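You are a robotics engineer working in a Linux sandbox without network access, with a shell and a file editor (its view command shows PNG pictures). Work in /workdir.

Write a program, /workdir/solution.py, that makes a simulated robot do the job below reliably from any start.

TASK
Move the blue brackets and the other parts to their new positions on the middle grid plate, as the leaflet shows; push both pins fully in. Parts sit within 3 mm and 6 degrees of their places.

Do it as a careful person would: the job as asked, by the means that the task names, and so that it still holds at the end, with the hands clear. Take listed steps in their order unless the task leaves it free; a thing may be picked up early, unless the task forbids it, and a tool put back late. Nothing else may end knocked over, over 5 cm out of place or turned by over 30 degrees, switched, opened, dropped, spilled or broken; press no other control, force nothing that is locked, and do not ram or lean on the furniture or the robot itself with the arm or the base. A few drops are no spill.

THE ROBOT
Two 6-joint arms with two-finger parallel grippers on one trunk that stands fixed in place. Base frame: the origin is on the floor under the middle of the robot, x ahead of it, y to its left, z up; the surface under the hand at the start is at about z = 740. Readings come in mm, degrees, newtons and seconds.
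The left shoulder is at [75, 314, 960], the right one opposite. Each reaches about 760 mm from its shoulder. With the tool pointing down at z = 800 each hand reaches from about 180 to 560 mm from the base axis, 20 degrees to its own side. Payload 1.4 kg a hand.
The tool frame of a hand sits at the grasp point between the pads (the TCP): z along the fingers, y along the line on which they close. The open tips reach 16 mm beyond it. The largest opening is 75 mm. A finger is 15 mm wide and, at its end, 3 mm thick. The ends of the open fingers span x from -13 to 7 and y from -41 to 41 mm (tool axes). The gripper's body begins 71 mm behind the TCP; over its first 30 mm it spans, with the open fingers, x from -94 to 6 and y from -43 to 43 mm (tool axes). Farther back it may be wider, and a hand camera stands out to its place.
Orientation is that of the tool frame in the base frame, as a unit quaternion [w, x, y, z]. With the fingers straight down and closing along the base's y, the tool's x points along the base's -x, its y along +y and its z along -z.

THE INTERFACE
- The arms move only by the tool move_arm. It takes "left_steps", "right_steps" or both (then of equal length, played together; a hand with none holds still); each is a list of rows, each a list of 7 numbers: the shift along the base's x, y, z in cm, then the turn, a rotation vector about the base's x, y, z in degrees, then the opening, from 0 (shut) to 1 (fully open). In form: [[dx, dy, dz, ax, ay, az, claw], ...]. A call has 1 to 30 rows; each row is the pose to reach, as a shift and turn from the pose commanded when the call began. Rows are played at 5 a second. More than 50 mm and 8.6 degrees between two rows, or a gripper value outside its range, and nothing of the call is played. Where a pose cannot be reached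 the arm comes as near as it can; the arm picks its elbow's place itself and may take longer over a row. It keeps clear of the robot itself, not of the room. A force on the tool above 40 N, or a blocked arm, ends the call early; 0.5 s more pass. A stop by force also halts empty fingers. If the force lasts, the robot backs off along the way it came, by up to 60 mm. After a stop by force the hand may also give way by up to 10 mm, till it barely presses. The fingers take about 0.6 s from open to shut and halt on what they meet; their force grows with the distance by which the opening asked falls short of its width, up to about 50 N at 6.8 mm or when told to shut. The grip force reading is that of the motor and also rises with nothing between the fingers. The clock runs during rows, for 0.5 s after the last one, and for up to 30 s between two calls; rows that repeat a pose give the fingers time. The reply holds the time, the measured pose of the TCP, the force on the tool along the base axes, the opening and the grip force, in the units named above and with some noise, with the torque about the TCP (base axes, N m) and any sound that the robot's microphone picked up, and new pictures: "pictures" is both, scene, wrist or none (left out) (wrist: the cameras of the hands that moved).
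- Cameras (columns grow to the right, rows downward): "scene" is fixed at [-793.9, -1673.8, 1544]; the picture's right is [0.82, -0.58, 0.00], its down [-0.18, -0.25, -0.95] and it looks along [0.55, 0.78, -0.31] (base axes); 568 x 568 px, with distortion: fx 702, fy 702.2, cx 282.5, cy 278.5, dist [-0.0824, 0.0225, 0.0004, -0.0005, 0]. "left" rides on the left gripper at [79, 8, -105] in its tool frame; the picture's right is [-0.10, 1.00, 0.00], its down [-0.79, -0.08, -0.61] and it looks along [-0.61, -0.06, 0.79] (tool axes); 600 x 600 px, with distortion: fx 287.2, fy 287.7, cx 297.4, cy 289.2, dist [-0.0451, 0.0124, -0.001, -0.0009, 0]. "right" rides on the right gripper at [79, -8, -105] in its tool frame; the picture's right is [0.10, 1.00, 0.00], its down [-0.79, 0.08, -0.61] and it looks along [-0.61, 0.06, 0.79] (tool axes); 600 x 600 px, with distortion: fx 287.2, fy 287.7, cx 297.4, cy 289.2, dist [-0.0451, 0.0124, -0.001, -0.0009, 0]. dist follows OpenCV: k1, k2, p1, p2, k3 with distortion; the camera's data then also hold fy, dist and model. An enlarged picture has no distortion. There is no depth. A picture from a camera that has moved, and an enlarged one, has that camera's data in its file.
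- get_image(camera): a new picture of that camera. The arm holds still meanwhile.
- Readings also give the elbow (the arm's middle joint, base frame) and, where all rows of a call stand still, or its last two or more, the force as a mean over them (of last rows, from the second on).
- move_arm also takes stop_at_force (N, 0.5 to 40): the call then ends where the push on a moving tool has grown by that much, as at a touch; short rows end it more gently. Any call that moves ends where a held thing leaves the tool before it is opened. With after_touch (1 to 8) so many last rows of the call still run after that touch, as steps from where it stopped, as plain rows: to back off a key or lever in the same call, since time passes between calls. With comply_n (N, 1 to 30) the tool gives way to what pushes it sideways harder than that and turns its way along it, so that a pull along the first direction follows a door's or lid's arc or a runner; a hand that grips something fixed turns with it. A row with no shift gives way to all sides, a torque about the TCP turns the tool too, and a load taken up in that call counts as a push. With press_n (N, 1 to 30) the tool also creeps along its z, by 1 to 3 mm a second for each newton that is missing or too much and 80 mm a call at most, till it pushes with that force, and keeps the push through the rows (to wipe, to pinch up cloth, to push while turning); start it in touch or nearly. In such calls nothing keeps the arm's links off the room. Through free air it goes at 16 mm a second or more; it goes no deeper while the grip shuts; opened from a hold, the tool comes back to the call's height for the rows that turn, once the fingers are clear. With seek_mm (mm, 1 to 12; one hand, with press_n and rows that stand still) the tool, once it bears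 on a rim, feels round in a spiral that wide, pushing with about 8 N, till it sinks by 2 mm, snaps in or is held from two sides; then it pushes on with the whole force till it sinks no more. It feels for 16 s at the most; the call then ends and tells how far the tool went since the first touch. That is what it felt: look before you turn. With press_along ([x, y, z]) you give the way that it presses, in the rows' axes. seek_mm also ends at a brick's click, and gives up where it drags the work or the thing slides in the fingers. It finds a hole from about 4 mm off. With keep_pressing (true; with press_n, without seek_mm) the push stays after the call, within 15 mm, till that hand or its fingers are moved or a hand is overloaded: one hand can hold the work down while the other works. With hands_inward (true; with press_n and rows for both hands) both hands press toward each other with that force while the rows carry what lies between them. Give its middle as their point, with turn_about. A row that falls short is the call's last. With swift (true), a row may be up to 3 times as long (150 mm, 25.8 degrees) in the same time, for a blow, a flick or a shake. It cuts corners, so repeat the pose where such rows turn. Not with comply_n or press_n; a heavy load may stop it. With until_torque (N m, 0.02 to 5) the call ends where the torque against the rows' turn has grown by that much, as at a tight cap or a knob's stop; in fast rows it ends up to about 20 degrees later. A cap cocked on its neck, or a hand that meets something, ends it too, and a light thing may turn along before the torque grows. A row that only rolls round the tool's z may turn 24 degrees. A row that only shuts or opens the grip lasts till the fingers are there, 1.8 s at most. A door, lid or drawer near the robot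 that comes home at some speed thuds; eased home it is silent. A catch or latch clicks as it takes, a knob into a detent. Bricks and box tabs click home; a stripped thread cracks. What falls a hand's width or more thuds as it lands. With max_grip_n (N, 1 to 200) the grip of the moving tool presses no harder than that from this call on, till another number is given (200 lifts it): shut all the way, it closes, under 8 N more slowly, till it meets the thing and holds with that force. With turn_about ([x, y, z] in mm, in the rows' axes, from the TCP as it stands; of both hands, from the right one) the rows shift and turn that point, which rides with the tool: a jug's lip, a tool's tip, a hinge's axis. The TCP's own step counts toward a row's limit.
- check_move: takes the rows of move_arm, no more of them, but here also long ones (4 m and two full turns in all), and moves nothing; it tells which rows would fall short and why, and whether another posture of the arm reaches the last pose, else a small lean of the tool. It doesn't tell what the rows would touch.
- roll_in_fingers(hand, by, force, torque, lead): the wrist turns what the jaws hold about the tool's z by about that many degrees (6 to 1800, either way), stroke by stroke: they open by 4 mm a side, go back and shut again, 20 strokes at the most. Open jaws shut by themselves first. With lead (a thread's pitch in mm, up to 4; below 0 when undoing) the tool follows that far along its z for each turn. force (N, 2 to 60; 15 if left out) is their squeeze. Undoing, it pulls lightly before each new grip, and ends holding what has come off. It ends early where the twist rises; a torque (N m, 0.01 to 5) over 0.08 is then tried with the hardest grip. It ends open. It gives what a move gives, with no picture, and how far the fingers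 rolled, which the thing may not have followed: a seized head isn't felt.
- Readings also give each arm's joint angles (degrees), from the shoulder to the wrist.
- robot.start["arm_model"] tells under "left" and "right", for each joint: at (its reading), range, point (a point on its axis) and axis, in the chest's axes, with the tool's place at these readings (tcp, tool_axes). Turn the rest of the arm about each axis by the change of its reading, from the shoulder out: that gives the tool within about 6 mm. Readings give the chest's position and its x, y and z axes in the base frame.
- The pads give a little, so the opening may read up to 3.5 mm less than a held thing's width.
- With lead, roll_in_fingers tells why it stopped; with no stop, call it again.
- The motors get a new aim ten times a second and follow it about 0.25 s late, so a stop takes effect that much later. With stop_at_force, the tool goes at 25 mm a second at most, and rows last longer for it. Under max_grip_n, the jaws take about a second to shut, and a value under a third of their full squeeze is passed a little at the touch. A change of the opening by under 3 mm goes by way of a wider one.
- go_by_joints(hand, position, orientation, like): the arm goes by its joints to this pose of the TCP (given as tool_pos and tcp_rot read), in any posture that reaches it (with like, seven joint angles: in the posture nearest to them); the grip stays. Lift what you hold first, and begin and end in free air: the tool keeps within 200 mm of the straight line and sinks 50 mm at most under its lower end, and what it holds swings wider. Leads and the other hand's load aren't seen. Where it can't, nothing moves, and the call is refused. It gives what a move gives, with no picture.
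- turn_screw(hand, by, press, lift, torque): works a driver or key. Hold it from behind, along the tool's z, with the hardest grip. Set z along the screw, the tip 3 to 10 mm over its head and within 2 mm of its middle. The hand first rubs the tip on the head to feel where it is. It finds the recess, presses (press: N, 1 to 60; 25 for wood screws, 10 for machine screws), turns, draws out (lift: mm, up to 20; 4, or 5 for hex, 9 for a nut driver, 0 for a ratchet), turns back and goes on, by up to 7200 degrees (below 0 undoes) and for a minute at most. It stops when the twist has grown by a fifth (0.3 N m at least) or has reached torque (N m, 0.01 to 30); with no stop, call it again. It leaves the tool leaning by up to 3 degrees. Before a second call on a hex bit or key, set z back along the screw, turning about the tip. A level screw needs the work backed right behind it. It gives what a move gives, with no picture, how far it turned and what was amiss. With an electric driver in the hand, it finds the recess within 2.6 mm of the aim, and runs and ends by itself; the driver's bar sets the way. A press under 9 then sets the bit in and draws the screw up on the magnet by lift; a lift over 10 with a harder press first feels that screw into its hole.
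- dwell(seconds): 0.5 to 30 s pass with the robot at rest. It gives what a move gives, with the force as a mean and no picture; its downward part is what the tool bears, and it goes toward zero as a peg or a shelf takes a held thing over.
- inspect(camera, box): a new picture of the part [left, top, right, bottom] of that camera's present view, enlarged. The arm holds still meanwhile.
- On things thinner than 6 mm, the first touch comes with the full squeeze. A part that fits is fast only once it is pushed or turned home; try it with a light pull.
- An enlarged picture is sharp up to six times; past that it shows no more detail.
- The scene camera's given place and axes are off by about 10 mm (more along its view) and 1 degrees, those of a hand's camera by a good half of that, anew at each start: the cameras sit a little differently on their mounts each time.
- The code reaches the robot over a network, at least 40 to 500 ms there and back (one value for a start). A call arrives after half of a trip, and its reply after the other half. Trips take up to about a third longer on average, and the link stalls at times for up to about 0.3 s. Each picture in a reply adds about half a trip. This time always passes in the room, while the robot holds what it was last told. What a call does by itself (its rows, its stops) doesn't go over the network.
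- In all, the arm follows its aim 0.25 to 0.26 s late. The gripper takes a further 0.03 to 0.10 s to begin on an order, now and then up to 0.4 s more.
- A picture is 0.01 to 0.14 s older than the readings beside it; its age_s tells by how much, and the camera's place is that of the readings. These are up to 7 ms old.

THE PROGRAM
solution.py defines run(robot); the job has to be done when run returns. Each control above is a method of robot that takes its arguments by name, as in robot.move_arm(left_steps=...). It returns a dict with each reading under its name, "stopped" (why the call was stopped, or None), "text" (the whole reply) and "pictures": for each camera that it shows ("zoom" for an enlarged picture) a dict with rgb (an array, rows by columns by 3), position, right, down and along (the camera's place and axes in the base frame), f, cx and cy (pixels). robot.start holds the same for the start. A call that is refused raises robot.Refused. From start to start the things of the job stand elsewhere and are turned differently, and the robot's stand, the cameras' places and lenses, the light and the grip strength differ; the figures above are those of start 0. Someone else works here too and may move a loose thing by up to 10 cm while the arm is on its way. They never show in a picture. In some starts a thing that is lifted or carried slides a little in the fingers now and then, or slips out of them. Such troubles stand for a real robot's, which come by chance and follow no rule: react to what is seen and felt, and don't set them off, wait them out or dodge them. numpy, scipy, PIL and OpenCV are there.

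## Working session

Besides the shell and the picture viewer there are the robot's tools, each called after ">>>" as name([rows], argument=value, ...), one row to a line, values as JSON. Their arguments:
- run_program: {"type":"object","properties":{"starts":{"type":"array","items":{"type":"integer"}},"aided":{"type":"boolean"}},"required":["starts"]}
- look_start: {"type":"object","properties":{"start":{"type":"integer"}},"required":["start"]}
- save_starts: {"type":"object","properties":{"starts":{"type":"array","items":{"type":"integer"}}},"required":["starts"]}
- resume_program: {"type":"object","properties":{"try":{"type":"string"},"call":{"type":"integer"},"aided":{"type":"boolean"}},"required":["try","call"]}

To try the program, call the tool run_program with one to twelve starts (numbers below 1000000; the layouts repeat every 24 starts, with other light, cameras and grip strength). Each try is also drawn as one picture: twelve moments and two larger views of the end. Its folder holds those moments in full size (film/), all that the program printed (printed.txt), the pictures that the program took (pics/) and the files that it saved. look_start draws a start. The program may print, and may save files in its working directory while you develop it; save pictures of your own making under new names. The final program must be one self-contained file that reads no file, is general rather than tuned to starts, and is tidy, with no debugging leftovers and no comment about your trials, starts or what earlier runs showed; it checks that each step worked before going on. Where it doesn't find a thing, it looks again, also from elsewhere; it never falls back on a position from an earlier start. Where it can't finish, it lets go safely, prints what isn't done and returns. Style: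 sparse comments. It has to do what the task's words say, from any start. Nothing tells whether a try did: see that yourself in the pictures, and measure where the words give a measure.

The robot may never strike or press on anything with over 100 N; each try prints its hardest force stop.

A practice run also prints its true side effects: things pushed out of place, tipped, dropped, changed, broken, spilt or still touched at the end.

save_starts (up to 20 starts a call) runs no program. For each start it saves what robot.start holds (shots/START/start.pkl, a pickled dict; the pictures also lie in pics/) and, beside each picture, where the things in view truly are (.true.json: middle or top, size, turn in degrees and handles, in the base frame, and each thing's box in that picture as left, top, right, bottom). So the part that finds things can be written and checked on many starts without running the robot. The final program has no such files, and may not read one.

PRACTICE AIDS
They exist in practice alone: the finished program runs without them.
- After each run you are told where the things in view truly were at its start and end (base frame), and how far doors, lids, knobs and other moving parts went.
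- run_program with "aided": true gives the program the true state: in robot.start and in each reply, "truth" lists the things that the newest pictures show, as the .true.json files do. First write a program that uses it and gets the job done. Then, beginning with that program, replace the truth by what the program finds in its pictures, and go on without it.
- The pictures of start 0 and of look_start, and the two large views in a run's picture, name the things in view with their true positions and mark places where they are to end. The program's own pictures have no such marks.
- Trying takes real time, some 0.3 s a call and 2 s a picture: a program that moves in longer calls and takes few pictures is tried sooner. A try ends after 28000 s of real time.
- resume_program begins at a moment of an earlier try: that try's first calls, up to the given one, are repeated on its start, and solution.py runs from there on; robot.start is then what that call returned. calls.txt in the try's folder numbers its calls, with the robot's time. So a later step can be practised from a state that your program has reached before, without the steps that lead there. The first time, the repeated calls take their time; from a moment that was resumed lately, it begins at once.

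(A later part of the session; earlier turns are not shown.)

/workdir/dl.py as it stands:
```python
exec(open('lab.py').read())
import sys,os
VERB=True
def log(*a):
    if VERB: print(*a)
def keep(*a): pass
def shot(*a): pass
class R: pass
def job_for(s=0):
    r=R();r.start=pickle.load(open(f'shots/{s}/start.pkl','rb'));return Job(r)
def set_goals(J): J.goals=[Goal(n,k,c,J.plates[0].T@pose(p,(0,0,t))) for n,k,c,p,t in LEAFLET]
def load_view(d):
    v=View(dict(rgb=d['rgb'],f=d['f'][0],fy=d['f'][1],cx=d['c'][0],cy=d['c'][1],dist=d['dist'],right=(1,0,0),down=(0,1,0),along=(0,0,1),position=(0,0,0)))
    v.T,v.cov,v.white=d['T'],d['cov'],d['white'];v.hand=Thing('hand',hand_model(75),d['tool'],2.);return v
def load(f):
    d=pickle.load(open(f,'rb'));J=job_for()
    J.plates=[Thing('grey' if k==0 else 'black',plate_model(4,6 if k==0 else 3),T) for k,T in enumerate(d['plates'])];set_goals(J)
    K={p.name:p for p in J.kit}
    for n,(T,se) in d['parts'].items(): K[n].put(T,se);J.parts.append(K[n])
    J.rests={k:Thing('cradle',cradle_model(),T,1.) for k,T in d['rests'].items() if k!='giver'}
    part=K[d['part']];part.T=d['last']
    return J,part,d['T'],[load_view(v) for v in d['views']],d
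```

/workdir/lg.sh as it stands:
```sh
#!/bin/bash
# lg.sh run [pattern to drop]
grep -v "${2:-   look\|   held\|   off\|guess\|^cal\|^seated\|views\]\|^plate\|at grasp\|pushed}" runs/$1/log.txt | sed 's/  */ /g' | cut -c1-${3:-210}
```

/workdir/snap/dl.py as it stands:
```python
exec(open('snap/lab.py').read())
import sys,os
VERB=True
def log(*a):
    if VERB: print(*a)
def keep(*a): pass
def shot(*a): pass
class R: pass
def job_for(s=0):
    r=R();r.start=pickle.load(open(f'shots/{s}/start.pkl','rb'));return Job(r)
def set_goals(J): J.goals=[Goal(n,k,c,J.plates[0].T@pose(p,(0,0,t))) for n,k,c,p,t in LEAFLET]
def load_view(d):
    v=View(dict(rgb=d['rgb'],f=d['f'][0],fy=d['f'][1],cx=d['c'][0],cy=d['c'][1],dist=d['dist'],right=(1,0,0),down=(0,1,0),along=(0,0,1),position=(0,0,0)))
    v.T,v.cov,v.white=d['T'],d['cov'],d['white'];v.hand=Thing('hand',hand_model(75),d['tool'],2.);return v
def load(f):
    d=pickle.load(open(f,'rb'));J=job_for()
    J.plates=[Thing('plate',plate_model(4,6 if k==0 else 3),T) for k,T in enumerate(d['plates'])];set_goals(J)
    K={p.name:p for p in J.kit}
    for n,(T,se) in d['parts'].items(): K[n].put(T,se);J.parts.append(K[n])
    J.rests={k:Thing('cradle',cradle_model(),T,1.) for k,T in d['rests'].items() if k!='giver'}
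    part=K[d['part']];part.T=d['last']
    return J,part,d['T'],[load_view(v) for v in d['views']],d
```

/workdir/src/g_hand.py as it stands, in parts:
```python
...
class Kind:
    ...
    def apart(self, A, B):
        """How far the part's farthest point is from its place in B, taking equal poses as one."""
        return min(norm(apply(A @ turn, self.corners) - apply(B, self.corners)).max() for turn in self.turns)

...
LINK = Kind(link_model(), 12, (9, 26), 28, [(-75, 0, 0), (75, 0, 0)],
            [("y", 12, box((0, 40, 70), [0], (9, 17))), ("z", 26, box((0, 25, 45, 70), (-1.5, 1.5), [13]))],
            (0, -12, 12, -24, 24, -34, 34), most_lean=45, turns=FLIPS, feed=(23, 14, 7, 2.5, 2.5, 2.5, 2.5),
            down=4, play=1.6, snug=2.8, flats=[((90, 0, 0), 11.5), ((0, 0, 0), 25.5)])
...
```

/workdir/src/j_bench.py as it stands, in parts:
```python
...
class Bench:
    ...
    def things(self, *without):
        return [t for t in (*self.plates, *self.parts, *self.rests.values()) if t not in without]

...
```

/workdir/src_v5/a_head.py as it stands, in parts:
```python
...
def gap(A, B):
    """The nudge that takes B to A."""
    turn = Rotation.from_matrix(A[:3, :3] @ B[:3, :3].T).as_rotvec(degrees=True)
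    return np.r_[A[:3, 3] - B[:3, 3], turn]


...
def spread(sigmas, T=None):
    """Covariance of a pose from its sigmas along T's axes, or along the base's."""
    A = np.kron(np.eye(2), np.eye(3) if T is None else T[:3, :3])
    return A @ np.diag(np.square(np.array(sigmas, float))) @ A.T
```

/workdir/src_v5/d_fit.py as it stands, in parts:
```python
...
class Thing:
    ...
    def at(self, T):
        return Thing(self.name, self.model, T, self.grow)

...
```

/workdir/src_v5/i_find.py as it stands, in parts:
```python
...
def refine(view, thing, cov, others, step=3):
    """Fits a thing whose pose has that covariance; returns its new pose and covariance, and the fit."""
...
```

>>> run_program(starts=[50,52,53,57,59,62,63,66,69,71], aided=true)

```text
start 50: the program ran to its end; ended at 1079 s after 370 calls; force stops 0; side effects: none; picture: runs/023_start50/film.png
truly, at the start (base frame, mm): fork bracket middle [485.0, 270.0, 774.0], turned -90.0 degrees; fork bracket middle [510.0, -165.0, 774.0], turned 0.0 degrees; fork bracket middle [610.0, 345.0, 774.0], turned 0.0 degrees; riser middle [635.0, -240.0, 765.0], turned -90.0 degrees; riser middle [610.0, 245.0, 765.0], turned 0.0 degrees; rest pillar middle [485.0, -265.0, 768.0], turned -90.0 degrees; rest pillar middle [535.0, -265.0, 768.0], turned -90.0 degrees; test strip middle [707.0, 442.0, 755.0], turned -32.0 degrees; drilled link middle [515.0, -364.0, 753.0], turned 24.0 degrees; clevis pin middle [485.0, 476.0, 764.0], turned -86.0 degrees; clevis pin middle [488.0, 428.0, 764.0], turned -86.0 degrees; pin cradle middle [488.0, 452.0, 751.0], turned -86.0 degrees
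truly, at the end (base frame, mm): fork bracket middle [546.0, 140.0, 794.0], turned -90.0 degrees; fork bracket middle [546.0, -10.0, 794.0], turned 90.0 degrees; fork bracket middle [470.0, -85.0, 774.0], turned -180.0 degrees; riser middle [545.0, 140.0, 765.0], turned 90.0 degrees; riser middle [545.0, -10.0, 765.0], turned -90.0 degrees; rest pillar middle [445.0, 115.0, 768.0], turned -45.0 degrees; rest pillar middle [445.0, 15.0, 768.0], turned -30.0 degrees; test strip middle [445.0, 65.0, 781.0], turned -90.0 degrees; drilled link middle [545.0, 65.0, 802.0], turned 90.0 degrees; clevis pin middle [543.0, 140.0, 801.0], turned -90.0 degrees; clevis pin middle [542.0, -10.0, 801.0], turned 89.0 degrees; pin cradle middle [489.0, 450.0, 751.0], turned -92.0 degrees
Looking again, since the link slipped out of the fingers.
Looking again, since the second pin slipped out of the fingers.
Looking again, since the second pin doesn't seem to sit in its place.
Looking again, since the first pin slipped out of the fingers.
Looking again, since the third bracket slipped out of the fingers.
All parts are in place and both pins are home.

start 52: the program ran to its end; ended at 2134 s after 708 calls; force stops 0; side effects: none; picture: runs/023_start52/film.png
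truly, at the start (base frame, mm): fork bracket middle [485.0, 270.0, 774.0], turned -90.0 degrees; fork bracket middle [510.0, -165.0, 774.0], turned 0.0 degrees; fork bracket middle [610.0, 345.0, 774.0], turned 0.0 degrees; riser middle [635.0, -240.0, 765.0], turned -90.0 degrees; riser middle [610.0, 245.0, 765.0], turned 0.0 degrees; rest pillar middle [485.0, -265.0, 768.0], turned -90.0 degrees; rest pillar middle [535.0, -265.0, 768.0], turned -90.0 degrees; test strip middle [513.0, 480.0, 755.0], turned -18.0 degrees; drilled link middle [476.0, -362.0, 753.0], turned 1.0 degrees; clevis pin middle [355.0, 475.0, 764.0], turned -65.0 degrees; clevis pin middle [375.0, 432.0, 764.0], turned -65.0 degrees; pin cradle middle [366.0, 454.0, 751.0], turned -65.0 degrees; strip rest middle [513.0, 480.0, 746.0], turned -18.0 degrees
truly, at the end (base frame, mm): fork bracket middle [546.0, -10.0, 794.0], turned -90.0 degrees; fork bracket middle [510.0, -165.0, 774.0], turned 0.0 degrees; fork bracket middle [546.0, 140.0, 794.0], turned -90.0 degrees; riser middle [545.0, 140.0, 765.0], turned -90.0 degrees; riser middle [545.0, -10.0, 765.0], turned -90.0 degrees; rest pillar middle [485.0, -265.0, 768.0], turned -90.0 degrees; rest pillar middle [535.0, -265.0, 768.0], turned -90.0 degrees; test strip middle [513.0, 480.0, 755.0], turned -18.0 degrees; drilled link middle [546.0, 55.0, 802.0], turned -90.0 degrees; clevis pin middle [357.0, 476.0, 763.0], turned -61.0 degrees; clevis pin middle [321.0, -41.0, 747.0], turned -82.0 degrees; pin cradle middle [371.0, 456.0, 751.0], turned -64.0 degrees; strip rest middle [513.0, 480.0, 746.0], turned -18.0 degrees
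Looking again, since the link slipped out of the fingers.
Looking again, since the first pin slipped out of the fingers.
Looking again, since the first pin won't go into its seat.
Looking again, since the first pin won't go into its seat.
Looking again, since the first pin won't go into its seat.
Looking again, since the first pin won't go into its seat.
Looking again, since the first pin won't go into its seat.
Looking again, since the first pin won't go into its seat.
Looking again, since the first pin won't go into its seat.
Looking again, since the first pin won't go into its seat.
Looking again, since the first pin won't go into its seat.
Stopped: the first pin could not be put in its place.
Not done: first pin, second pin, third bracket, first pillar, second pillar, strip.

start 53: the program ran to its end; ended at 1258 s after 370 calls; force stops 1, the hardest at 42 N; side effects: fx pin1 on the floor; picture: runs/023_start53/film.png
truly, at the start (base frame, mm): fork bracket middle [485.0, 270.0, 774.0], turned -90.0 degrees; fork bracket middle [510.0, -165.0, 774.0], turned 0.0 degrees; fork bracket middle [610.0, 345.0, 774.0], turned 0.0 degrees; riser middle [635.0, -240.0, 765.0], turned -90.0 degrees; riser middle [610.0, 245.0, 765.0], turned 0.0 degrees; rest pillar middle [485.0, -265.0, 768.0], turned -90.0 degrees; rest pillar middle [535.0, -265.0, 768.0], turned -90.0 degrees; test strip middle [653.0, 468.0, 755.0], turned -34.0 degrees; drilled link middle [440.0, -402.0, 753.0], turned -25.0 degrees; clevis pin middle [451.0, 505.0, 764.0], turned -104.0 degrees; clevis pin middle [439.0, 458.0, 764.0], turned -104.0 degrees; pin cradle middle [446.0, 481.0, 751.0], turned -104.0 degrees
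truly, at the end (base frame, mm): fork bracket middle [546.0, -10.0, 794.0], turned -90.0 degrees; fork bracket middle [510.0, -165.0, 774.0], turned 0.0 degrees; fork bracket middle [545.0, 140.0, 794.0], turned -90.0 degrees; riser middle [545.0, 140.0, 765.0], turned -90.0 degrees; riser middle [545.0, -10.0, 765.0], turned -90.0 degrees; rest pillar middle [485.0, -265.0, 768.0], turned -90.0 degrees; rest pillar middle [535.0, -265.0, 768.0], turned -90.0 degrees; test strip middle [653.0, 468.0, 755.0], turned -34.0 degrees; drilled link middle [545.0, 65.0, 802.0], turned -90.0 degrees; clevis pin middle [542.0, -10.0, 801.0], turned 89.0 degrees; pin cradle middle [442.0, 466.0, 751.0], turned -113.0 degrees
Looking again, since the link slipped out of the fingers.
Looking again, since the first pin slipped out of the fingers.
Looking again, since the fingers didn't get hold of the first pin.
Looking again, since the first pin slipped out of the fingers.
Looking again, since the second pin is no longer where it was.
Leaving out one view, since the right hand can't reach there.
Leaving out one view, since the right hand can't reach there.
Stopped: the second pin is nowhere to be seen.
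Not done: second pin, third bracket, first pillar, second pillar, strip.

start 57: the program ran to its end; ended at 1076 s after 264 calls; force stops 0; side effects: none; picture: runs/023_start57/film.png
truly, at the start (base frame, mm): fork bracket middle [485.0, 270.0, 774.0], turned -90.0 degrees; fork bracket middle [510.0, -165.0, 774.0], turned 0.0 degrees; fork bracket middle [610.0, 345.0, 774.0], turned 0.0 degrees; riser middle [635.0, -240.0, 765.0], turned -90.0 degrees; riser middle [610.0, 245.0, 765.0], turned 0.0 degrees; rest pillar middle [485.0, -265.0, 768.0], turned -90.0 degrees; rest pillar middle [535.0, -265.0, 768.0], turned -90.0 degrees; test strip middle [506.0, 466.0, 755.0], turned 18.0 degrees; drilled link middle [591.0, -376.0, 753.0], turned 21.0 degrees; clevis pin middle [344.0, 432.0, 764.0], turned -60.0 degrees; clevis pin middle [368.0, 391.0, 764.0], turned -60.0 degrees; pin cradle middle [357.0, 412.0, 751.0], turned -60.0 degrees; strip rest middle [506.0, 466.0, 746.0], turned 18.0 degrees
truly, at the end (base frame, mm): fork bracket middle [545.0, 140.0, 794.0], turned -90.0 degrees; fork bracket middle [545.0, -10.0, 794.0], turned 90.0 degrees; fork bracket middle [610.0, 345.0, 774.0], turned 0.0 degrees; riser middle [545.0, 140.0, 765.0], turned -90.0 degrees; riser middle [545.0, -10.0, 765.0], turned -90.0 degrees; test strip middle [506.0, 466.0, 755.0], turned 18.0 degrees; drilled link middle [613.0, -126.0, 746.0], turned -1.0 degrees; clevis pin middle [344.0, 432.0, 764.0], turned -60.0 degrees; clevis pin middle [368.0, 391.0, 764.0], turned -60.0 degrees; pin cradle middle [357.0, 412.0, 751.0], turned -60.0 degrees; strip rest middle [506.0, 466.0, 746.0], turned 18.0 degrees
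Looking again, since the link slipped out of the fingers.
Leaving out one view, since the right hand can't reach there.
Leaving out one view, since the left hand can't reach there.
Leaving out one view, since the left hand can't reach there.
Stopped: the link is nowhere to be seen.
Not done: link, first pin, second pin, third bracket, first pillar, second pillar, strip.

start 59: the program ran to its end; ended at 1311 s after 434 calls; force stops 0; side effects: none; picture: runs/023_start59/film.png
truly, at the start (base frame, mm): fork bracket middle [485.0, 270.0, 774.0], turned -90.0 degrees; fork bracket middle [510.0, -165.0, 774.0], turned 0.0 degrees; fork bracket middle [610.0, 345.0, 774.0], turned 0.0 degrees; riser middle [635.0, -240.0, 765.0], turned -90.0 degrees; riser middle [610.0, 245.0, 765.0], turned 0.0 degrees; rest pillar middle [485.0, -265.0, 768.0], turned -90.0 degrees; rest pillar middle [535.0, -265.0, 768.0], turned -90.0 degrees; test strip middle [672.0, 468.0, 755.0], turned -9.0 degrees; drilled link middle [481.0, -411.0, 753.0], turned -16.0 degrees; clevis pin middle [461.0, 476.0, 764.0], turned -82.0 degrees; clevis pin middle [468.0, 429.0, 764.0], turned -82.0 degrees; pin cradle middle [466.0, 453.0, 751.0], turned -82.0 degrees
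truly, at the end (base frame, mm): fork bracket middle [546.0, 140.0, 794.0], turned -90.0 degrees; fork bracket middle [546.0, -10.0, 794.0], turned 90.0 degrees; fork bracket middle [470.0, -85.0, 774.0], turned -180.0 degrees; riser middle [545.0, 140.0, 765.0], turned -90.0 degrees; riser middle [545.0, -10.0, 765.0], turned -90.0 degrees; rest pillar middle [445.0, 115.0, 768.0], turned -45.0 degrees; rest pillar middle [445.0, 15.0, 768.0], turned -45.0 degrees; test strip middle [446.0, 65.0, 781.0], turned -90.0 degrees; drilled link middle [546.0, 65.0, 802.0], turned 90.0 degrees; clevis pin middle [542.0, -10.0, 801.0], turned -90.0 degrees; clevis pin middle [543.0, 140.0, 801.0], turned -90.0 degrees; pin cradle middle [487.0, 457.0, 751.0], turned -75.0 degrees
Looking again, since the link slipped out of the fingers.
Looking again, since the second pin slipped out of the fingers.
Looking again, since the right hand can't reach there.
Looking again, since the first pin slipped out of the fingers.
Looking again, since the fingers didn't get hold of the first pin.
Looking again, since the first pin doesn't seem to sit in its place.
Looking again, since the third bracket slipped out of the fingers.
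Looking again, since the second pillar slipped out of the fingers.
All parts are in place and both pins are home.

start 62: the program ran to its end; ended at 1033 s after 357 calls; force stops 0; side effects: none; picture: runs/023_start62/film.png
truly, at the start (base frame, mm): fork bracket middle [485.0, 270.0, 774.0], turned -90.0 degrees; fork bracket middle [510.0, -165.0, 774.0], turned 0.0 degrees; fork bracket middle [610.0, 345.0, 774.0], turned 0.0 degrees; riser middle [635.0, -240.0, 765.0], turned -90.0 degrees; riser middle [610.0, 245.0, 765.0], turned 0.0 degrees; rest pillar middle [485.0, -265.0, 768.0], turned -90.0 degrees; rest pillar middle [535.0, -265.0, 768.0], turned -90.0 degrees; test strip middle [651.0, 467.0, 755.0], turned -20.0 degrees; drilled link middle [530.0, -385.0, 753.0], turned 20.0 degrees; clevis pin middle [384.0, 489.0, 764.0], turned -121.0 degrees; clevis pin middle [360.0, 448.0, 764.0], turned -121.0 degrees; pin cradle middle [373.0, 467.0, 751.0], turned -121.0 degrees
truly, at the end (base frame, mm): fork bracket middle [546.0, 140.0, 794.0], turned -90.0 degrees; fork bracket middle [546.0, -10.0, 794.0], turned 90.0 degrees; fork bracket middle [470.0, -85.0, 774.0], turned 0.0 degrees; riser middle [545.0, 140.0, 765.0], turned -90.0 degrees; riser middle [545.0, -10.0, 765.0], turned -90.0 degrees; rest pillar middle [445.0, 115.0, 768.0], turned -45.0 degrees; rest pillar middle [445.0, 15.0, 768.0], turned 106.0 degrees; test strip middle [445.0, 65.0, 781.0], turned -90.0 degrees; drilled link middle [546.0, 65.0, 802.0], turned 90.0 degrees; clevis pin middle [542.0, -10.0, 801.0], turned 90.0 degrees; clevis pin middle [543.0, 140.0, 801.0], turned 90.0 degrees; pin cradle middle [375.0, 467.0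, 751.0], turned -114.0 degrees; strip rest middle [651.0, 467.0, 746.0], turned -20.0 degrees
Looking again, since the first pin slipped out of the fingers.
Looking again, since the second pin slipped out of the fingers.
Looking again, since the second pin doesn't seem to sit in its place.
Looking again, since the second pillar slipped out of the fingers.
Looking again, since the strip slipped out of the fingers.
All parts are in place and both pins are home.

start 63: the program ran to its end; ended at 1073 s after 397 calls; force stops 0; side effects: none; picture: runs/023_start63/film.png
truly, at the start (base frame, mm): fork bracket middle [485.0, 270.0, 774.0], turned -90.0 degrees; fork bracket middle [510.0, -165.0, 774.0], turned 0.0 degrees; fork bracket middle [610.0, 345.0, 774.0], turned 0.0 degrees; riser middle [635.0, -240.0, 765.0], turned -90.0 degrees; riser middle [610.0, 245.0, 765.0], turned 0.0 degrees; rest pillar middle [485.0, -265.0, 768.0], turned -90.0 degrees; rest pillar middle [535.0, -265.0, 768.0], turned -90.0 degrees; test strip middle [676.0, 441.0, 755.0], turned -10.0 degrees; drilled link middle [495.0, -353.0, 753.0], turned -16.0 degrees; clevis pin middle [510.0, 484.0, 764.0], turned -100.0 degrees; clevis pin middle [502.0, 437.0, 764.0], turned -100.0 degrees; pin cradle middle [508.0, 460.0, 751.0], turned -100.0 degrees
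truly, at the end (base frame, mm): fork bracket middle [546.0, 140.0, 794.0], turned -90.0 degrees; fork bracket middle [546.0, -10.0, 794.0], turned 90.0 degrees; fork bracket middle [470.0, -85.0, 774.0], turned -180.0 degrees; riser middle [545.0, 140.0, 765.0], turned 90.0 degrees; riser middle [545.0, -10.0, 765.0], turned -90.0 degrees; rest pillar middle [445.0, 115.0, 768.0], turned -45.0 degrees; rest pillar middle [445.0, 15.0, 768.0], turned 44.0 degrees; test strip middle [445.0, 65.0, 781.0], turned -90.0 degrees; drilled link middle [546.0, 65.0, 802.0], turned 89.0 degrees; clevis pin middle [542.0, 140.0, 801.0], turned 90.0 degrees; clevis pin middle [542.0, -10.0, 801.0], turned 90.0 degrees; pin cradle middle [508.0, 460.0, 751.0], turned -100.0 degrees
Looking again, since the link slipped out of the fingers.
Looking again, since the first pin slipped out of the fingers.
Looking again, since the second pin slipped out of the fingers.
Looking again, since the second pin won't go into its seat.
Looking again, since the second pin doesn't seem to sit in its place.
Looking again, since the first bracket slipped out of the fingers.
All parts are in place and both pins are home.

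start 66: the program ran to its end; ended at 1148 s after 382 calls; force stops 0; side effects: none; picture: runs/023_start66/film.png
truly, at the start (base frame, mm): fork bracket middle [485.0, 270.0, 774.0], turned -90.0 degrees; fork bracket middle [510.0, -165.0, 774.0], turned 0.0 degrees; fork bracket middle [610.0, 345.0, 774.0], turned 0.0 degrees; riser middle [635.0, -240.0, 765.0], turned -90.0 degrees; riser middle [610.0, 245.0, 765.0], turned 0.0 degrees; rest pillar middle [485.0, -265.0, 768.0], turned -90.0 degrees; rest pillar middle [535.0, -265.0, 768.0], turned -90.0 degrees; test strip middle [645.0, 491.0, 755.0], turned -22.0 degrees; drilled link middle [529.0, -400.0, 753.0], turned 1.0 degrees; clevis pin middle [390.0, 477.0, 764.0], turned -114.0 degrees; clevis pin middle [370.0, 433.0, 764.0], turned -114.0 degrees; pin cradle middle [381.0, 454.0, 751.0], turned -114.0 degrees; strip rest middle [645.0, 491.0, 746.0], turned -22.0 degrees
truly, at the end (base frame, mm): fork bracket middle [546.0, 140.0, 794.0], turned -90.0 degrees; fork bracket middle [546.0, -10.0, 794.0], turned 90.0 degrees; fork bracket middle [470.0, -85.0, 774.0], turned 0.0 degrees; riser middle [545.0, 140.0, 765.0], turned -90.0 degrees; riser middle [545.0, -10.0, 765.0], turned -90.0 degrees; rest pillar middle [445.0, 115.0, 768.0], turned -45.0 degrees; rest pillar middle [445.0, 15.0, 768.0], turned -43.0 degrees; test strip middle [445.0, 64.0, 781.0], turned -90.0 degrees; drilled link middle [545.0, 65.0, 802.0], turned 90.0 degrees; clevis pin middle [543.0, 140.0, 801.0], turned 90.0 degrees; clevis pin middle [542.0, -10.0, 801.0], turned -90.0 degrees; pin cradle middle [381.0, 453.0, 751.0], turned -114.0 degrees
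Looking again, since the link slipped out of the fingers.
Looking again, since the second pin slipped out of the fingers.
Looking again, since the first pin slipped out of the fingers.
Looking again, since the first pin doesn't seem to sit in its place.
Looking again, since the second bracket slipped out of the fingers.
Looking again, since the second pillar slipped out of the fingers.
All parts are in place and both pins are home.

start 69: the program ran to its end; ended at 1089 s after 377 calls; force stops 0; side effects: none; picture: runs/023_start69/film.png
truly, at the start (base frame, mm): fork bracket middle [485.0, 270.0, 774.0], turned -90.0 degrees; fork bracket middle [510.0, -165.0, 774.0], turned 0.0 degrees; fork bracket middle [610.0, 345.0, 774.0], turned 0.0 degrees; riser middle [635.0, -240.0, 765.0], turned -90.0 degrees; riser middle [610.0, 245.0, 765.0], turned 0.0 degrees; rest pillar middle [485.0, -265.0, 768.0], turned -90.0 degrees; rest pillar middle [535.0, -265.0, 768.0], turned -90.0 degrees; test strip middle [566.0, 505.0, 755.0], turned -13.0 degrees; drilled link middle [439.0, -390.0, 753.0], turned 37.0 degrees; clevis pin middle [413.0, 493.0, 764.0], turned -117.0 degrees; clevis pin middle [391.0, 450.0, 764.0], turned -117.0 degrees; pin cradle middle [403.0, 471.0, 751.0], turned -117.0 degrees; strip rest middle [566.0, 505.0, 746.0], turned -13.0 degrees
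truly, at the end (base frame, mm): fork bracket middle [546.0, 140.0, 794.0], turned -90.0 degrees; fork bracket middle [546.0, -10.0, 794.0], turned 90.0 degrees; fork bracket middle [470.0, -85.0, 774.0], turned 0.0 degrees; riser middle [545.0, 140.0, 765.0], turned -90.0 degrees; riser middle [545.0, -10.0, 765.0], turned -90.0 degrees; rest pillar middle [445.0, 115.0, 768.0], turned -45.0 degrees; rest pillar middle [445.0, 15.0, 768.0], turned -149.0 degrees; test strip middle [444.0, 65.0, 781.0], turned -90.0 degrees; drilled link middle [546.0, 65.0, 802.0], turned 90.0 degrees; clevis pin middle [542.0, -10.0, 802.0], turned -89.0 degrees; clevis pin middle [543.0, 140.0, 801.0], turned -90.0 degrees; pin cradle middle [404.0, 467.0, 751.0], turned -118.0 degrees; strip rest middle [580.0, 531.0, 746.0], turned -52.0 degrees
Looking again, since the first pin slipped out of the fingers.
Looking again, since the second pin slipped out of the fingers.
Looking again, since the second pillar slipped out of the fingers.
Looking again, since the strip slipped out of the fingers.
Looking again, since the second pin doesn't seem to sit in its place.
All parts are in place and both pins are home.

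start 71: the program ran to its end; ended at 1182 s after 386 calls; force stops 0; side effects: none; picture: runs/023_start71/film.png
truly, at the start (base frame, mm): fork bracket middle [485.0, 270.0, 774.0], turned -90.0 degrees; fork bracket middle [510.0, -165.0, 774.0], turned 0.0 degrees; fork bracket middle [610.0, 345.0, 774.0], turned 0.0 degrees; riser middle [635.0, -240.0, 765.0], turned -90.0 degrees; riser middle [610.0, 245.0, 765.0], turned 0.0 degrees; rest pillar middle [485.0, -265.0, 768.0], turned -90.0 degrees; rest pillar middle [535.0, -265.0, 768.0], turned -90.0 degrees; test strip middle [550.0, 462.0, 755.0], turned -31.0 degrees; drilled link middle [574.0, -389.0, 753.0], turned -32.0 degrees; clevis pin middle [394.0, 451.0, 764.0], turned -61.0 degrees; clevis pin middle [417.0, 409.0, 764.0], turned -61.0 degrees; pin cradle middle [407.0, 430.0, 751.0], turned -61.0 degrees; strip rest middle [550.0, 462.0, 746.0], turned -31.0 degrees
truly, at the end (base frame, mm): fork bracket middle [546.0, 140.0, 794.0], turned -90.0 degrees; fork bracket middle [546.0, -10.0, 794.0], turned 90.0 degrees; fork bracket middle [470.0, -85.0, 774.0], turned -180.0 degrees; riser middle [545.0, 140.0, 765.0], turned -90.0 degrees; riser middle [545.0, -10.0, 765.0], turned -90.0 degrees; rest pillar middle [445.0, 115.0, 768.0], turned -45.0 degrees; rest pillar middle [445.0, 15.0, 768.0], turned -29.0 degrees; test strip middle [445.0, 64.0, 781.0], turned -90.0 degrees; drilled link middle [545.0, 65.0, 802.0], turned 90.0 degrees; clevis pin middle [542.0, -10.0, 801.0], turned 89.0 degrees; clevis pin middle [542.0, 140.0, 801.0], turned -90.0 degrees; pin cradle middle [407.0, 431.0, 751.0], turned -61.0 degrees; strip rest middle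 [551.0, 461.0, 746.0], turned -31.0 degrees
Looking again, since the link slipped out of the fingers.
Looking again, since the second pin slipped out of the fingers.
Looking again, since the first pin slipped out of the fingers.
Looking again, since the second bracket slipped out of the fingers.
Looking again, since the strip slipped out of the fingers.
All parts are in place and both pins are home.
```

```bash
cd /workdir; ./lg.sh 023_start52 "   look\|guess\|^cal\|^seated\|views\]\|^plate\|flat" 170 | sed -n '/^link ->/,/^first pin ->/p' | head -70
```

```text
link -> link right c0.4 w12 at[ 0. 0. 17.2] from [ 480.9 -372.4 739.9] z[ 0.4 0. -0.9] tilt0 to [470.6 -10.3 760. ] call 107
 there 252 0.98 [ 0.1 0.3 -0.3 0.3 -0.2 -0.1] [shot 44]
 at grasp [ 1.5 0.2 0. -0.1 -0.2 -0. ] [ 0.6 0.7 -0.6]
 shut [-0.3 0.4 -1.3 0. -0.1 -0. ] [2. 0.5 0.2] 11.6 for 12
 held link 179 0.96 [ 0.5 0. 0.3 -0.2 -0.3 0.4] w 11.6 F [ 2.6 0.8 -3.1] [shot 45]
 !! call 116 TEST DROP at [503.9, -278.8, 878.3] w 0.0
TROUBLE the link slipped out of the fingers 116
sightings link []
sightings link [(0.05, array([ 502.9, -342.3, 748.1])), (0.05, array([ 504.1, -341.3, 750. ])), (0.3, array([ 504.6, -160.6, 760. ])), (0.6, array([ 516.6, -154.6, 760. ]
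 [kept 21 study]
link -> link right c3.1 w26 at[24.2 -4.4 13. ] from [ 503.8 -342.7 745.8] z[ 0.3 0. -1. ] tilt0 to MEET left w12 at [-12. 0. 16.1] call 125
 there 331 1.0 [ 0.5 0.2 -0.6 -0.4 -0.5 -0. ] [shot 47]
 at grasp [-0.6 -0.3 -0.1 -0.2 0.2 0.1] [-1.7 -0.9 2.7]
 shut [-0.2 -0.2 -0.3 -0.1 0.2 -0.2] [-3.1 -0.2 1.6] 25.8 for 26
 held link 282 0.96 [ 0.7 0.2 -0.2 -0.1 0.5 -0.2] w 25.8 F [ 0. -0.7 -1.6] [shot 48]
 now c3.1 w26 at[24.2 -4.4 13. ] from [ 504.7 -342.2 763. ] z[ 0.3 0. -1. ] tilt-0 to MEET left w12 at [-12. 0. 16.1]
 held link 282 0.91 [-0.1 0.1 -0.1 -0. -0.1 0. ] w 25.8 F [-3.1 -1.7 -0.7] [shot 49]
 offered 145 0.96 [ -9.9 -19.6 -12.7 -1.2 1.5 -0.8] [ 1.1 -0.5 1. ] [-1.9 -1.2 -0.7] [shot 50]
 offered 215 0.87 [-0.8 4.8 5. -0.5 -1. 1.1] [-1.8 1.1 -0.6] [-1.1 -0.4 -0.1] [shot 51]
 offered 199 0.93 [ 0.4 0.3 -1.5 0.9 1.1 -1.5] [-0.1 0.8 2. ] [-0.8 -1.4 -0.8] [shot 52]
 offered 191 0.9 [-0.5 0.1 -1.2 0.5 0.9 -0.8] [-1.2 0.9 0. ] [-0.8 -1.1 -1.5] [shot 53]
 shut [ 1.4 -1.4 1.4 -0.4 -0.4 -0.2] [-0.4 1.2 -0.7] 11.7 for 12
 held link 128 0.91 [ 0.3 -1.8 -2.3 -3.4 2.4 -0.7] w 11.7 F [-0.4 1.2 -0.7] [shot 54]
 held link 129 0.97 [ 0.3 -0. -0.1 -0.5 -1. 0.5] w 11.7 F [-4.3 1.3 -0.2] [shot 55]
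 held link 119 0.98 [ 0.3 -0. -0.1 -0.2 -0.3 -0. ] w 11.7 F [ 3.2 -2.4 -0.5] [shot 56]
 off [-2.4 1.2 25.5 1.1 0.5 0.3] None lag [ 2.8 -2. 5.4]
 held link 130 0.98 [ 0.3 0.1 -0.1 -0.1 -0.5 -0.1] w 11.7 F [ 3.9 -1.4 -0.1] [shot 57]
 off [-0.6 0.3 28.1 1. 0.3 0.5] None lag [ 2.5 -1.8 5.5]
 held link 129 0.99 [ 0.3 0. -0.1 -0.1 -0.3 -0.1] w 11.7 F [ 0.3 -0.6 -0.6] [shot 58]
 off [-0.6 0.3 24. 0.7 0.2 0.5] None lag [ 2.8 -1.8 3.5]
 held link 130 0.99 [ 0.3 0. -0.1 -0. -0.3 -0. ] w 11.7 F [-0.3 -1. -1.2] [shot 59]
 off [ 1.5 0.3 17.6 0.2 -0.2 0.4] None lag [ 1.5 -2.2 1.2]
 held link 129 0.99 [ 0.1 -0. -0. -0.1 -0.2 -0. ] w 11.7 F [-1.4 -0.8 -0.3] [shot 60]
 off [ 1.7 0.3 10.9 0.3 -0.4 0.5] None lag [ 0.8 -2.2 0.7]
 held link 114 1.0 [ 0. -0. 0. 0. -0. 0.] w 11.7 F [ 1. 0. -0.1] [shot 61]
 off [ 1.1 0.6 5.8 0.3 0.1 -0.1] None lag [ 0.4 -2.3 1. ]
 held link 113 0.98 [ 0. 0. -0. -0. -0.1 -0. ] w 11.7 F [ 0.3 -0.9 -0.4] [shot 62]
 off [ 1.1 0. 4.7 -0. 0.1 -0.1] None lag [-0.3 -2.3 1.9]
 held link 113 0.99 [ 0. -0. -0. 0. -0. 0.] w 11.7 F [ 3.5 -0.9 0.1] [shot 63]
 off [ 1.2 0.1 3.4 -0. -0. -0.1] None lag [-0.8 -1.9 2.9]
 confirm link 299 0.7 [ 0.7 -1. -0.2 -0.1 -0.5 0.4]
 [kept 22 confirm] [shot 64]
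first pin -> first pin left c0.4 w16 at[-12.5 0. 3.2] from [360.8 416.1 761.1] z[ 0.6 0.3 -0.7] tilt-1 to [531.7 -19.6 802. ] call 159
```

```bash
cd /workdir && grep -h "confirm [a-z]" runs/02[1-3]_start*/log.txt | grep -v kept | awk '{n=($3~/^[0-9]/)?$2:$3; s=($3~/^[0-9]/)?$4:$5; print n, s}' | sort | awk '{a[$1]=a[$1]" "$2} END{for(k in a) print k, substr(a[k],1,150)}'; cat > y5.py <<'E'
exec(open('dl.py').read())
np.set_printoptions(precision=1,suppress=True)
for f in sys.argv[1:]:
    J,part,seat,views,d=load(f)
    if part.kind is not LINK: continue
    out=[]
    for sg in ([2,.7,.5,.5,.3,.5],[8,2,2,2,1,1.5]):
        T,_,fit=refine(views[0],part.at(seat),spread(sg,seat),J.things(part,J.rests.get(part.name)),4)
        out.append(f'{fit.count} {fit.support:.2f} {gap(T,seat)[:3]} ap{part.kind.apart(T,seat):.1f}')
    print(f[5:],*out,sep=' | ')
E
python3 y5.py runs/02[0-3]_start*/k*_confirm.pkl
```

```text
strip  0.94 0.96 0.96 0.97 0.97 0.97 0.97 0.98 0.98 0.99 0.99 0.99 0.99 0.99 0.99 0.99 0.99 0.99 0.99 0.99 1.0 1.0 1.0 1.0 1.0
pillar  0.89 0.9 0.9 0.92 0.92 0.92 0.93 0.93 0.93 0.93 0.93 0.93 0.93 0.94 0.94 0.94 0.95 0.95 0.95 0.95 0.95 0.95 0.95 0.96 0.96 0.96 0.96 0.96 0.96 0.96 0
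link  0.3 0.32 0.7 0.98 0.98 0.99 0.99 0.99 0.99 0.99 0.99 0.99 0.99 0.99 0.99 0.99 0.99 0.99 0.99 1.0 1.0 1.0 1.0 1.0 1.0 1.0 1.0 1.0 1.0 1.0 1.0
riser  0.99 1.0 1.0 1.0 1.0 1.0 1.0 1.0 1.0 1.0 1.0 1.0 1.0 1.0 1.0 1.0 1.0 1.0 1.0 1.0 1.0 1.0 1.0 1.0 1.0 1.0 1.0 1.0 1.0 1.0 1.0 1.0 1.0 1.0 1.0 1.0 1.0 
pin  0.49 0.55 0.58 0.59 0.63 0.63 0.64 0.67 0.68 0.7 0.7 0.72 0.73 0.76 0.79 0.95 0.96 0.96 0.96 0.96 0.97 0.97 0.97 0.98 0.98 0.98 0.99 0.99 0.99 1.0 1.
bracket  0.93 0.93 0.93 0.93 0.93 0.94 0.94 0.96 0.96 0.96 0.96 0.96 0.96 0.97 0.97 0.97 0.97 0.97 0.97 0.97 0.97 0.97 0.97 0.97 0.97 0.97 0.97 0.98 0.98 0.98
020_start101/k020_confirm.pkl | 300 1.00 [-0.5  1.   0.1] ap1.4 | 301 1.00 [-0.7  1.   0.5] ap2.0
020_start114/k026_confirm.pkl | 298 0.99 [ 0.6 -3.9  0.4] ap4.0 | 300 1.00 [ 0.7 -4.   0.7] ap4.2
020_start114/k027_confirm.pkl | 304 1.00 [ 0.4 -3.9  0. ] ap4.0 | 304 1.00 [ 0.5 -4.   0. ] ap4.2
020_start114/k029_confirm.pkl | 301 0.98 [1.2 1.  0.4] ap1.6 | 303 0.98 [1.3 1.  0.6] ap1.8
020_start115/k020_confirm.pkl | 301 0.99 [-0.   1.3  0.1] ap1.6 | 301 0.99 [-0.1  1.3  0.3] ap2.1
020_start116/k022_confirm.pkl | 301 0.99 [ 0.7 -0.5  0.4] ap1.1 | 300 0.98 [ 0.7 -0.5  0.7] ap1.3
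020_start97/k022_confirm.pkl | 301 0.99 [ 0.1 -0.2  0.2] ap0.5 | 301 0.98 [-0.  -0.2  0.6] ap1.0
020_start98/k020_confirm.pkl | 301 1.00 [ 0.2 -0.2  0.3] ap1.5 | 302 1.00 [ 0.1 -0.2  0.6] ap2.2
021_start121/k032_confirm.pkl | 302 0.99 [-0.3 -0.5  0.2] ap0.8 | 301 1.00 [-0.5 -0.5  0.5] ap1.5
021_start125/k020_confirm.pkl | 301 1.00 [ 0.5 -0.4  0.2] ap1.0 | 301 0.99 [ 0.6 -0.4  0.5] ap1.2
021_start131/k020_confirm.pkl | 303 0.99 [-0.8  3.3  0.1] ap3.6 | 304 0.98 [-1.1  3.4  0.5] ap3.9
021_start131/k021_confirm.pkl | 254 1.00 [-0.8  2.9 -0.1] ap3.2 | 253 1.00 [-0.9  3.   0. ] ap3.4
021_start131/k023_confirm.pkl | 301 1.00 [0.5 0.9 0.3] ap1.2 | 303 0.99 [0.5 0.9 0.5] ap1.3
021_start134/k023_confirm.pkl | 300 1.00 [ 0.6 -0.4  0.3] ap1.2 | 301 0.99 [ 0.7 -0.4  0.6] ap1.4
021_start135/k020_confirm.pkl | 304 0.99 [-0.2 -0.4  0.4] ap1.0 | 304 0.99 [-0.4 -0.3  0.8] ap2.1
021_start140/k023_confirm.pkl | 302 1.00 [-0.6  1.5  0.1] ap1.9 | 301 0.99 [-0.7  1.5  0.4] ap2.2
022_start145/k020_confirm.pkl | 301 0.99 [-0.3  0.6  0.2] ap0.9 | 301 0.99 [-0.5  0.6  0.5] ap1.4
022_start147/k020_confirm.pkl | 306 1.00 [-0.4  1.1  0.2] ap1.4 | 306 1.00 [-0.6  1.1  0.5] ap1.9
022_start148/k021_confirm.pkl | 300 1.00 [-0.4  1.1  0.1] ap1.4 | 300 1.00 [-0.6  1.1  0.4] ap1.8
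022_start150/k020_confirm.pkl | 299 1.00 [-0.3  1.2  0.2] ap1.4 | 301 1.00 [-0.4  1.2  0.4] ap1.7
022_start151/k020_confirm.pkl | 299 0.32 [ 0.2 -2.3 -0.1] ap2.3 | 289 0.37 [ 1.5 -2.4 -0.5] ap4.4
022_start151/k021_confirm.pkl | 302 0.30 [0.7 0.1 0.3] ap0.9 | 305 0.34 [ 1.  -5.4  1.4] ap6.3
022_start151/k023_confirm.pkl | 305 1.00 [-0.6  0.5  0.2] ap1.0 | 305 1.00 [-0.7  0.5  0.4] ap1.6
022_start152/k024_confirm.pkl | 302 0.98 [0.3 1.1 0.3] ap1.3 | 299 0.99 [0.2 1.1 0.7] ap1.7
022_start153/k032_confirm.pkl | 301 0.99 [0.6 0.1 0.3] ap1.0 | 301 0.99 [0.7 0.1 0.5] ap1.2
022_start154/k020_confirm.pkl | 307 0.99 [1.1 1.5 0.3] ap1.9 | 308 0.99 [1.2 1.5 0.5] ap2.1
022_start156/k020_confirm.pkl | 300 0.99 [-0.2  0.1  0.3] ap1.0 | 302 0.99 [-0.3  0.1  0.6] ap1.5
022_start157/k020_confirm.pkl | 306 1.00 [0.7 0.8 0.3] ap1.3 | 306 1.00 [0.8 0.8 0.5] ap1.5
022_start160/k020_confirm.pkl | 301 0.99 [ 0.2 -1.   0.3] ap1.4 | 301 0.99 [ 0.1 -0.9  0.6] ap1.9
022_start161/k020_confirm.pkl | 302 0.99 [0.2 0.5 0.3] ap0.9 | 301 0.98 [0.1 0.5 0.6] ap1.2
023_start50/k022_confirm.pkl | 301 0.99 [-0.1 -0.3  0.3] ap0.7 | 302 0.99 [-0.2 -0.3  0.6] ap1.3
023_start52/k022_confirm.pkl | 299 0.70 [ 0.7 -1.  -0.2] ap1.7 | 304 0.99 [ 0.4 -9.5  0.7] ap9.7
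023_start53/k022_confirm.pkl | 301 1.00 [0.7 0.1 0.3] ap1.0 | 300 0.99 [0.8 0.1 0.5] ap1.2
023_start59/k022_confirm.pkl | 300 0.99 [-0.4  0.3  0.3] ap1.1 | 301 0.99 [-0.6  0.3  0.6] ap1.7
023_start62/k020_confirm.pkl | 301 0.98 [1.  0.1 0.4] ap1.2 | 302 0.98 [1.1 0.1 0.6] ap1.4
023_start63/k022_confirm.pkl | 301 0.99 [ 0.4 -1.   0.3] ap1.2 | 302 0.99 [ 0.4 -1.   0.6] ap1.4
023_start66/k022_confirm.pkl | 302 1.00 [-0.6  0.1  0.2] ap1.0 | 302 0.98 [-0.8  0.1  0.6] ap1.6
023_start69/k021_confirm.pkl | 304 0.99 [-0.2  0.6  0.3] ap0.9 | 308 0.99 [-0.4  0.6  0.6] ap1.5
023_start71/k022_confirm.pkl | 301 0.99 [-0.5 -0.2  0.3] ap1.1 | 302 0.99 [-0.7 -0.1  0.6] ap1.8
```

```bash
cd /workdir && ./lg.sh 023_start57 "   look\|^cal\|^seated\|^plate\|guess" 200 | sed -n '/^link ->/,$p' | grep -v flat | head -50; cat mm.py
```

```text
link -> link right c2.5 w12 at[-24. 0. 17.8] from [ 622.1 -366.4 740.2] z[ 0.6 0.3 -0.7] tilt-0 to [547.2 70.6 789. ] call 137
 there 238 0.95 [-0.1 0.3 0.1 0.4 -0.2 -0.1] [shot 41]
 at grasp [-0.7 -0.3 -0.3 -0.3 0. -0.2] [-2.5 1.2 1.4]
 shut [-0.2 0.6 0. -0. -0.1 0. ] [-0.6 0.4 0.6] 12.0 for 12
 held link 153 0.95 [0.9 0.1 0.8 0.2 0.4 0.1] w 12.0 F [ 0.1 0.5 -2.7] [shot 42]
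 !! call 144 TEST DROP at [607.7, -122.1, 860.5] w 0.1
TROUBLE the link slipped out of the fingers 144
sightings link []
 [kept 24 views]
sightings link [(0.3, array([ 684.3, -149.2, 760. ])), (0.6, array([ 678.3, -147.2, 760. ])), (0.83, array([493.6, 88.6, 823.1]))]
 [kept 25 study]
 [kept 26 study]
 [kept 27 study]
 [kept 28 views]
sightings link [(0.67, array([490.7, 106.6, 813.9])), (1.0, array([408.2, -10.8, 812.6])), (1.1, array([ 680.3, -133.2, 760. ])), (1.4, array([ 674.3, -145.2, 760. ]))]
 [kept 29 study]
 [kept 30 study]
 [kept 31 study]
 [kept 32 views]
sightings link [(0.5, array([603.3, 112.8, 761.6])), (0.6, array([ 676.3, -175.2, 760. ])), (0.75, array([645.4, -5. , 830.2])), (0.75, array([ 677.7, -194.8, 782.9]))]
 [kept 33 study]
 [kept 34 study]
 [kept 35 study]
 [kept 36 views]
sightings link [(0.75, array([489.9, 280.6, 829.9])), (0.83, array([677.1, 40.5, 813.2])), (1.4, array([ 670.3, -131.2, 760. ])), (1.5, array([ 682.3, -137.2, 760. ]))]
 [kept 37 study]
 [kept 38 study]
 [kept 39 study]
 [kept 40 views]
sightings link [(0.3, array([ 568.3, -287.2, 760. ])), (0.96, array([415. , -79.1, 811.1])), (1.8, array([ 684.3, -147.2, 760. ]))]
 [kept 41 study]
 [kept 42 study]
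 [kept 43 study]
Traceback (most recent call last):
 File "solution.py", line 1875, in run
 stage()
 ~~~~~^^
 File "solution.py", line 1859, in work
 self.complete(goal)
 ~~~~~~~~~~~~~^^^^^^
 File "solution.py", line 1821, in complete
 self.find(lost)
 ~~~~~~~~~^^^^^^
 File "solution.py", line 1515, in find
 raise Stuck(f"the {part.name} is nowhere to be seen")
<run_path>.Stuck: the link is nowhere to be seen

import sys,cv2,numpy as np
# mm.py run cols size n1 n2 ...  (crop centre part of the shots)
run,cols,size=sys.argv[1],int(sys.argv[2]),int(sys.argv[3]);ims=[]
for n in sys.argv[4:]:
    full=n.endswith('f');im=cv2.imread(f'runs/{run}/s{int(n.rstrip("f")):03d}.jpg')
    if not full: im=im[200:760,150:750]
    ims.append(cv2.resize(im,(size,size*560//600),interpolation=cv2.INTER_AREA))
while len(ims)%cols: ims.append(0*ims[0])
cv2.imwrite('o.png',np.vstack([np.hstack(ims[k:k+cols]) for k in range(0,len(ims),cols)]))
```

```bash
cd /workdir && ./lg.sh 023_start53 "   look\|^cal\|^seated\|^plate\|guess\|flat\|views\]" 170 | sed -n '/^first pin ->/,$p' | grep -v "   off\|pushed" | head -70
```

```text
first pin -> first pin left c0.4 w16 at[-12.5 0. 3.2] from [438. 456.7 761. ] z[ 0.6 -0.2 -0.7] tilt-3 to [530.1 -16.5 802. ] call 158
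 there 93 0.99 [ 0.1 1.5 -0.3 -0.2 -1.1 -0.1] [shot 61]
 at grasp [ 0.2 1.4 0.3 0.3 -0.6 -0.2] [-0.6 0.1 4. ]
 shut [ 0.8 1.7 0.4 0.3 -0.6 -0.2] [-1. -0.3 2.5] 14.4 for 16
 held first pin 36 0.97 [-0.3 0.3 -0.1 0.6 0.3 0.8] w 14.4 F [ 1.1 0.2 -2.9] [shot 62]
 !! call 166 TEST DROP at [412.3, 469.0, 865.9] w 0.1
TROUBLE the first pin slipped out of the fingers 166
sightings first pin []
sightings first pin [(0.17, array([479.6, 530.8, 765.9])), (0.26, array([481.5, 517.2, 767.8])), (0.3, array([532.8, 215.5, 767.9])), (0.37, array([423.9, 512.1, 760.5]))
 [kept 24 study]
 [kept 25 study]
first pin -> first pin left c0.0 w16 at[-12.5 0. 2. ] from [489. 532.9 749.6] z[-0.1 -0. -1. ] tilt5 to [518.1 -16.2 802. ] call 181
 there 19 1.0 [-1.2 1.1 -0.1 0. -0. -1.2] [shot 64]
 at grasp [ 0.2 -2. 7.9 -1.2 -0.3 -0.2] [ 0.1 5.5 29.7]
 shut [ -8. -10. 8.7 -3.3 1.4 -0.6] [-2.3 2.4 29.2] 0.0 for 16
TROUBLE the fingers didn't get hold of the first pin 189
 [kept 26 study]
first pin -> first pin left c4.9 w16 at[-8. 0. -0.] from [488.5 533.2 749.1] z[ 0.3 -0.2 -0.9] tilt0 to lay down call 196
 there 11 0.0 [0. 0. 0. 0. 0. 0.] [shot 66]
 at grasp [-2.3 -2.4 7.3 -1.5 0.3 0.9] [-5. 3.2 39.1]
 !! call 202 stopped in row 1 (left hand): the force on the tool passed its limit at 42 N (the readings are from after the stop); the commanded pose is now the mea | 
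 shut [-8.4 -5.2 5.5 -2. 1.7 1.3] [ 2. 1.7 -1.6] 21.4 for 16
 !! call 203 None | heard: thud, thud
TROUBLE the first pin slipped out of the fingers 203
sightings first pin []
sightings first pin [(0.09, array([449.5, 587.1, 761.4])), (0.1, array([441.9, 592.7, 765.6])), (0.3, array([546.8, 219.5, 767.9])), (1.05, array([452.9, 358.6, 779.9]))]
 [kept 28 study]
first pin -> first pin left c1.7 w16 at[-12.5 0. 3.8] from [448. 597.5 750.4] z[ 0.5 -0.3 -0.8] tilt5 to [530.1 -16.5 802. ] call 212
 there 80 0.99 [-0.1 -0.2 -1.2 -0.7 -0.8 0.2] [shot 68]
 at grasp [-0.1 0.1 0.9 0.2 -0.1 0.3] [0.3 0.2 0.9]
 shut [0. 0.3 0.6 0. 0. 0.3] [-1.8 -3. 0.8] 14.4 for 16
 held first pin 17 1.0 [-1.3 -0.1 0.4 -0.6 0.1 -0.3] w 14.4 F [ 0.5 0.3 -0.9] [shot 69]
 held first pin 17 1.0 [-0.1 -0.1 0.2 -0.1 0.2 -0.1] w 14.4 F [-0.1 0.7 0.8] [shot 70]
 held first pin 17 1.0 [-0.1 0. 0.2 -0. -0. -0.1] w 14.4 F [-1.9 1.7 0.1] [shot 71]
 off [-39.7 -0.3 2. -0.1 -0.6 0.3] None lag [-2.4 -0.8 -4.2]
 held first pin 17 0.94 [ 0.1 -0.1 -0. 0.1 0. -0. ] w 14.4 F [-1.4 0.7 0.6] [shot 72]
 off [-39.7 0.7 0.1 -0.1 -0.1 0.2] None lag [-3. -1. -3.5]
 held first pin 17 1.0 [-0.2 0. 0.2 0.1 0. 0.1] w 14.4 F [-1.1 2.3 0.1] [shot 73]
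 off [-34.7 -0.7 0.7 -0.4 -0.2 0.3] None lag [-1.3 0.2 -4.1]
 held first pin 14 1.0 [ 0. 0. 0. 0.1 0. -0. ] w 14.4 F [-2.4 1.7 0.5] [shot 74]
 off [-26.3 0.3 0.4 -0.3 0.1 0. ] None lag [-2.2 -0.2 -4.2]
 held first pin 14 1.0 [-0. 0. 0. 0.1 0.1 -0. ] w 14.4 F [-2.6 2.1 0.1] [shot 75]
 off [-17.5 0.2 -0.6 0. -0. 0.1] None lag [-1.8 -0.4 -3.3]
 held first pin 14 1.0 [-0. 0. -0. 0. 0.1 0. ] w 14.4 F [-1.9 3. 0.3] [shot 76]
 off [-8.4 0.3 -0.1 -0.1 0.3 -0. ] None lag [-2.2 -0.9 -4.1]
 held first pin 14 1.0 [ 0.2 0. -0. 0. -0.3 -0.1] w 14.4 F [-1. 1.3 0.8] [shot 77]
 off [-0.8 -0.3 -0.2 0.1 -0.2 -0.1] None lag [-1.9 -0.7 -3.7]
 confirm first pin 103 1.0 [ 0.2 0.1 -0.1 0. 0. -0.1]
 [kept 29 confirm] [shot 78]
second pin -> second pin left c0.4 w16 at[-12.5 0. 3.2] from [450.1 503.7 761.4] z[ 0.6 -0.2 -0.7] tilt-4 to [533.3 133.5 802. ] call 236
 there 96 0.5 [-2.1 0.4 0.4 -0.2 -0.2 1.1] [shot 79]
TROUBLE the second pin is no longer where it was 237
 [kept 30 study]
sightings second pin []
sightings second pin [(0.3, array([657.1, 321.9, 767.9])), (0.6, array([568.8, 217.5, 767.9])), (0.75, array([501. , 160.9, 771.2])), (1.0, array([619.8, 359. , 778.6]))]
 [kept 32 study]
 [kept 33 study]
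 [kept 34 study]
sightings second pin [(0.27, array([508.4, -18.8, 788.3])), (0.3, array([426.9, 156.8, 767.9])), (0.37, array([519.5, -48.2, 766.6])), (0.49, array([521.4, 136.1, 763.6])
 [kept 36 study]
 [kept 37 study]
 [kept 38 study]
sightings second pin [(0.41, array([516.5, -31.6, 762. ])), (0.51, array([510.8, 123.4, 770.4])), (0.61, array([549.8, -67.1, 765.1])), (0.7, array([424.4, 129. , 767.9])
 [kept 40 study]
 [kept 41 study]
 [kept 42 study]
sightings second pin [(0.53, array([519.8, 97.4, 771.1])), (0.67, array([544. , -75.6, 772.7])), (0.7, array([428.9, 158.8, 767.9])), (0.7, array([540.5, 191.8, 775.1]))]
 [kept 44 study]
 [kept 45 study]
 [kept 46 study]
```

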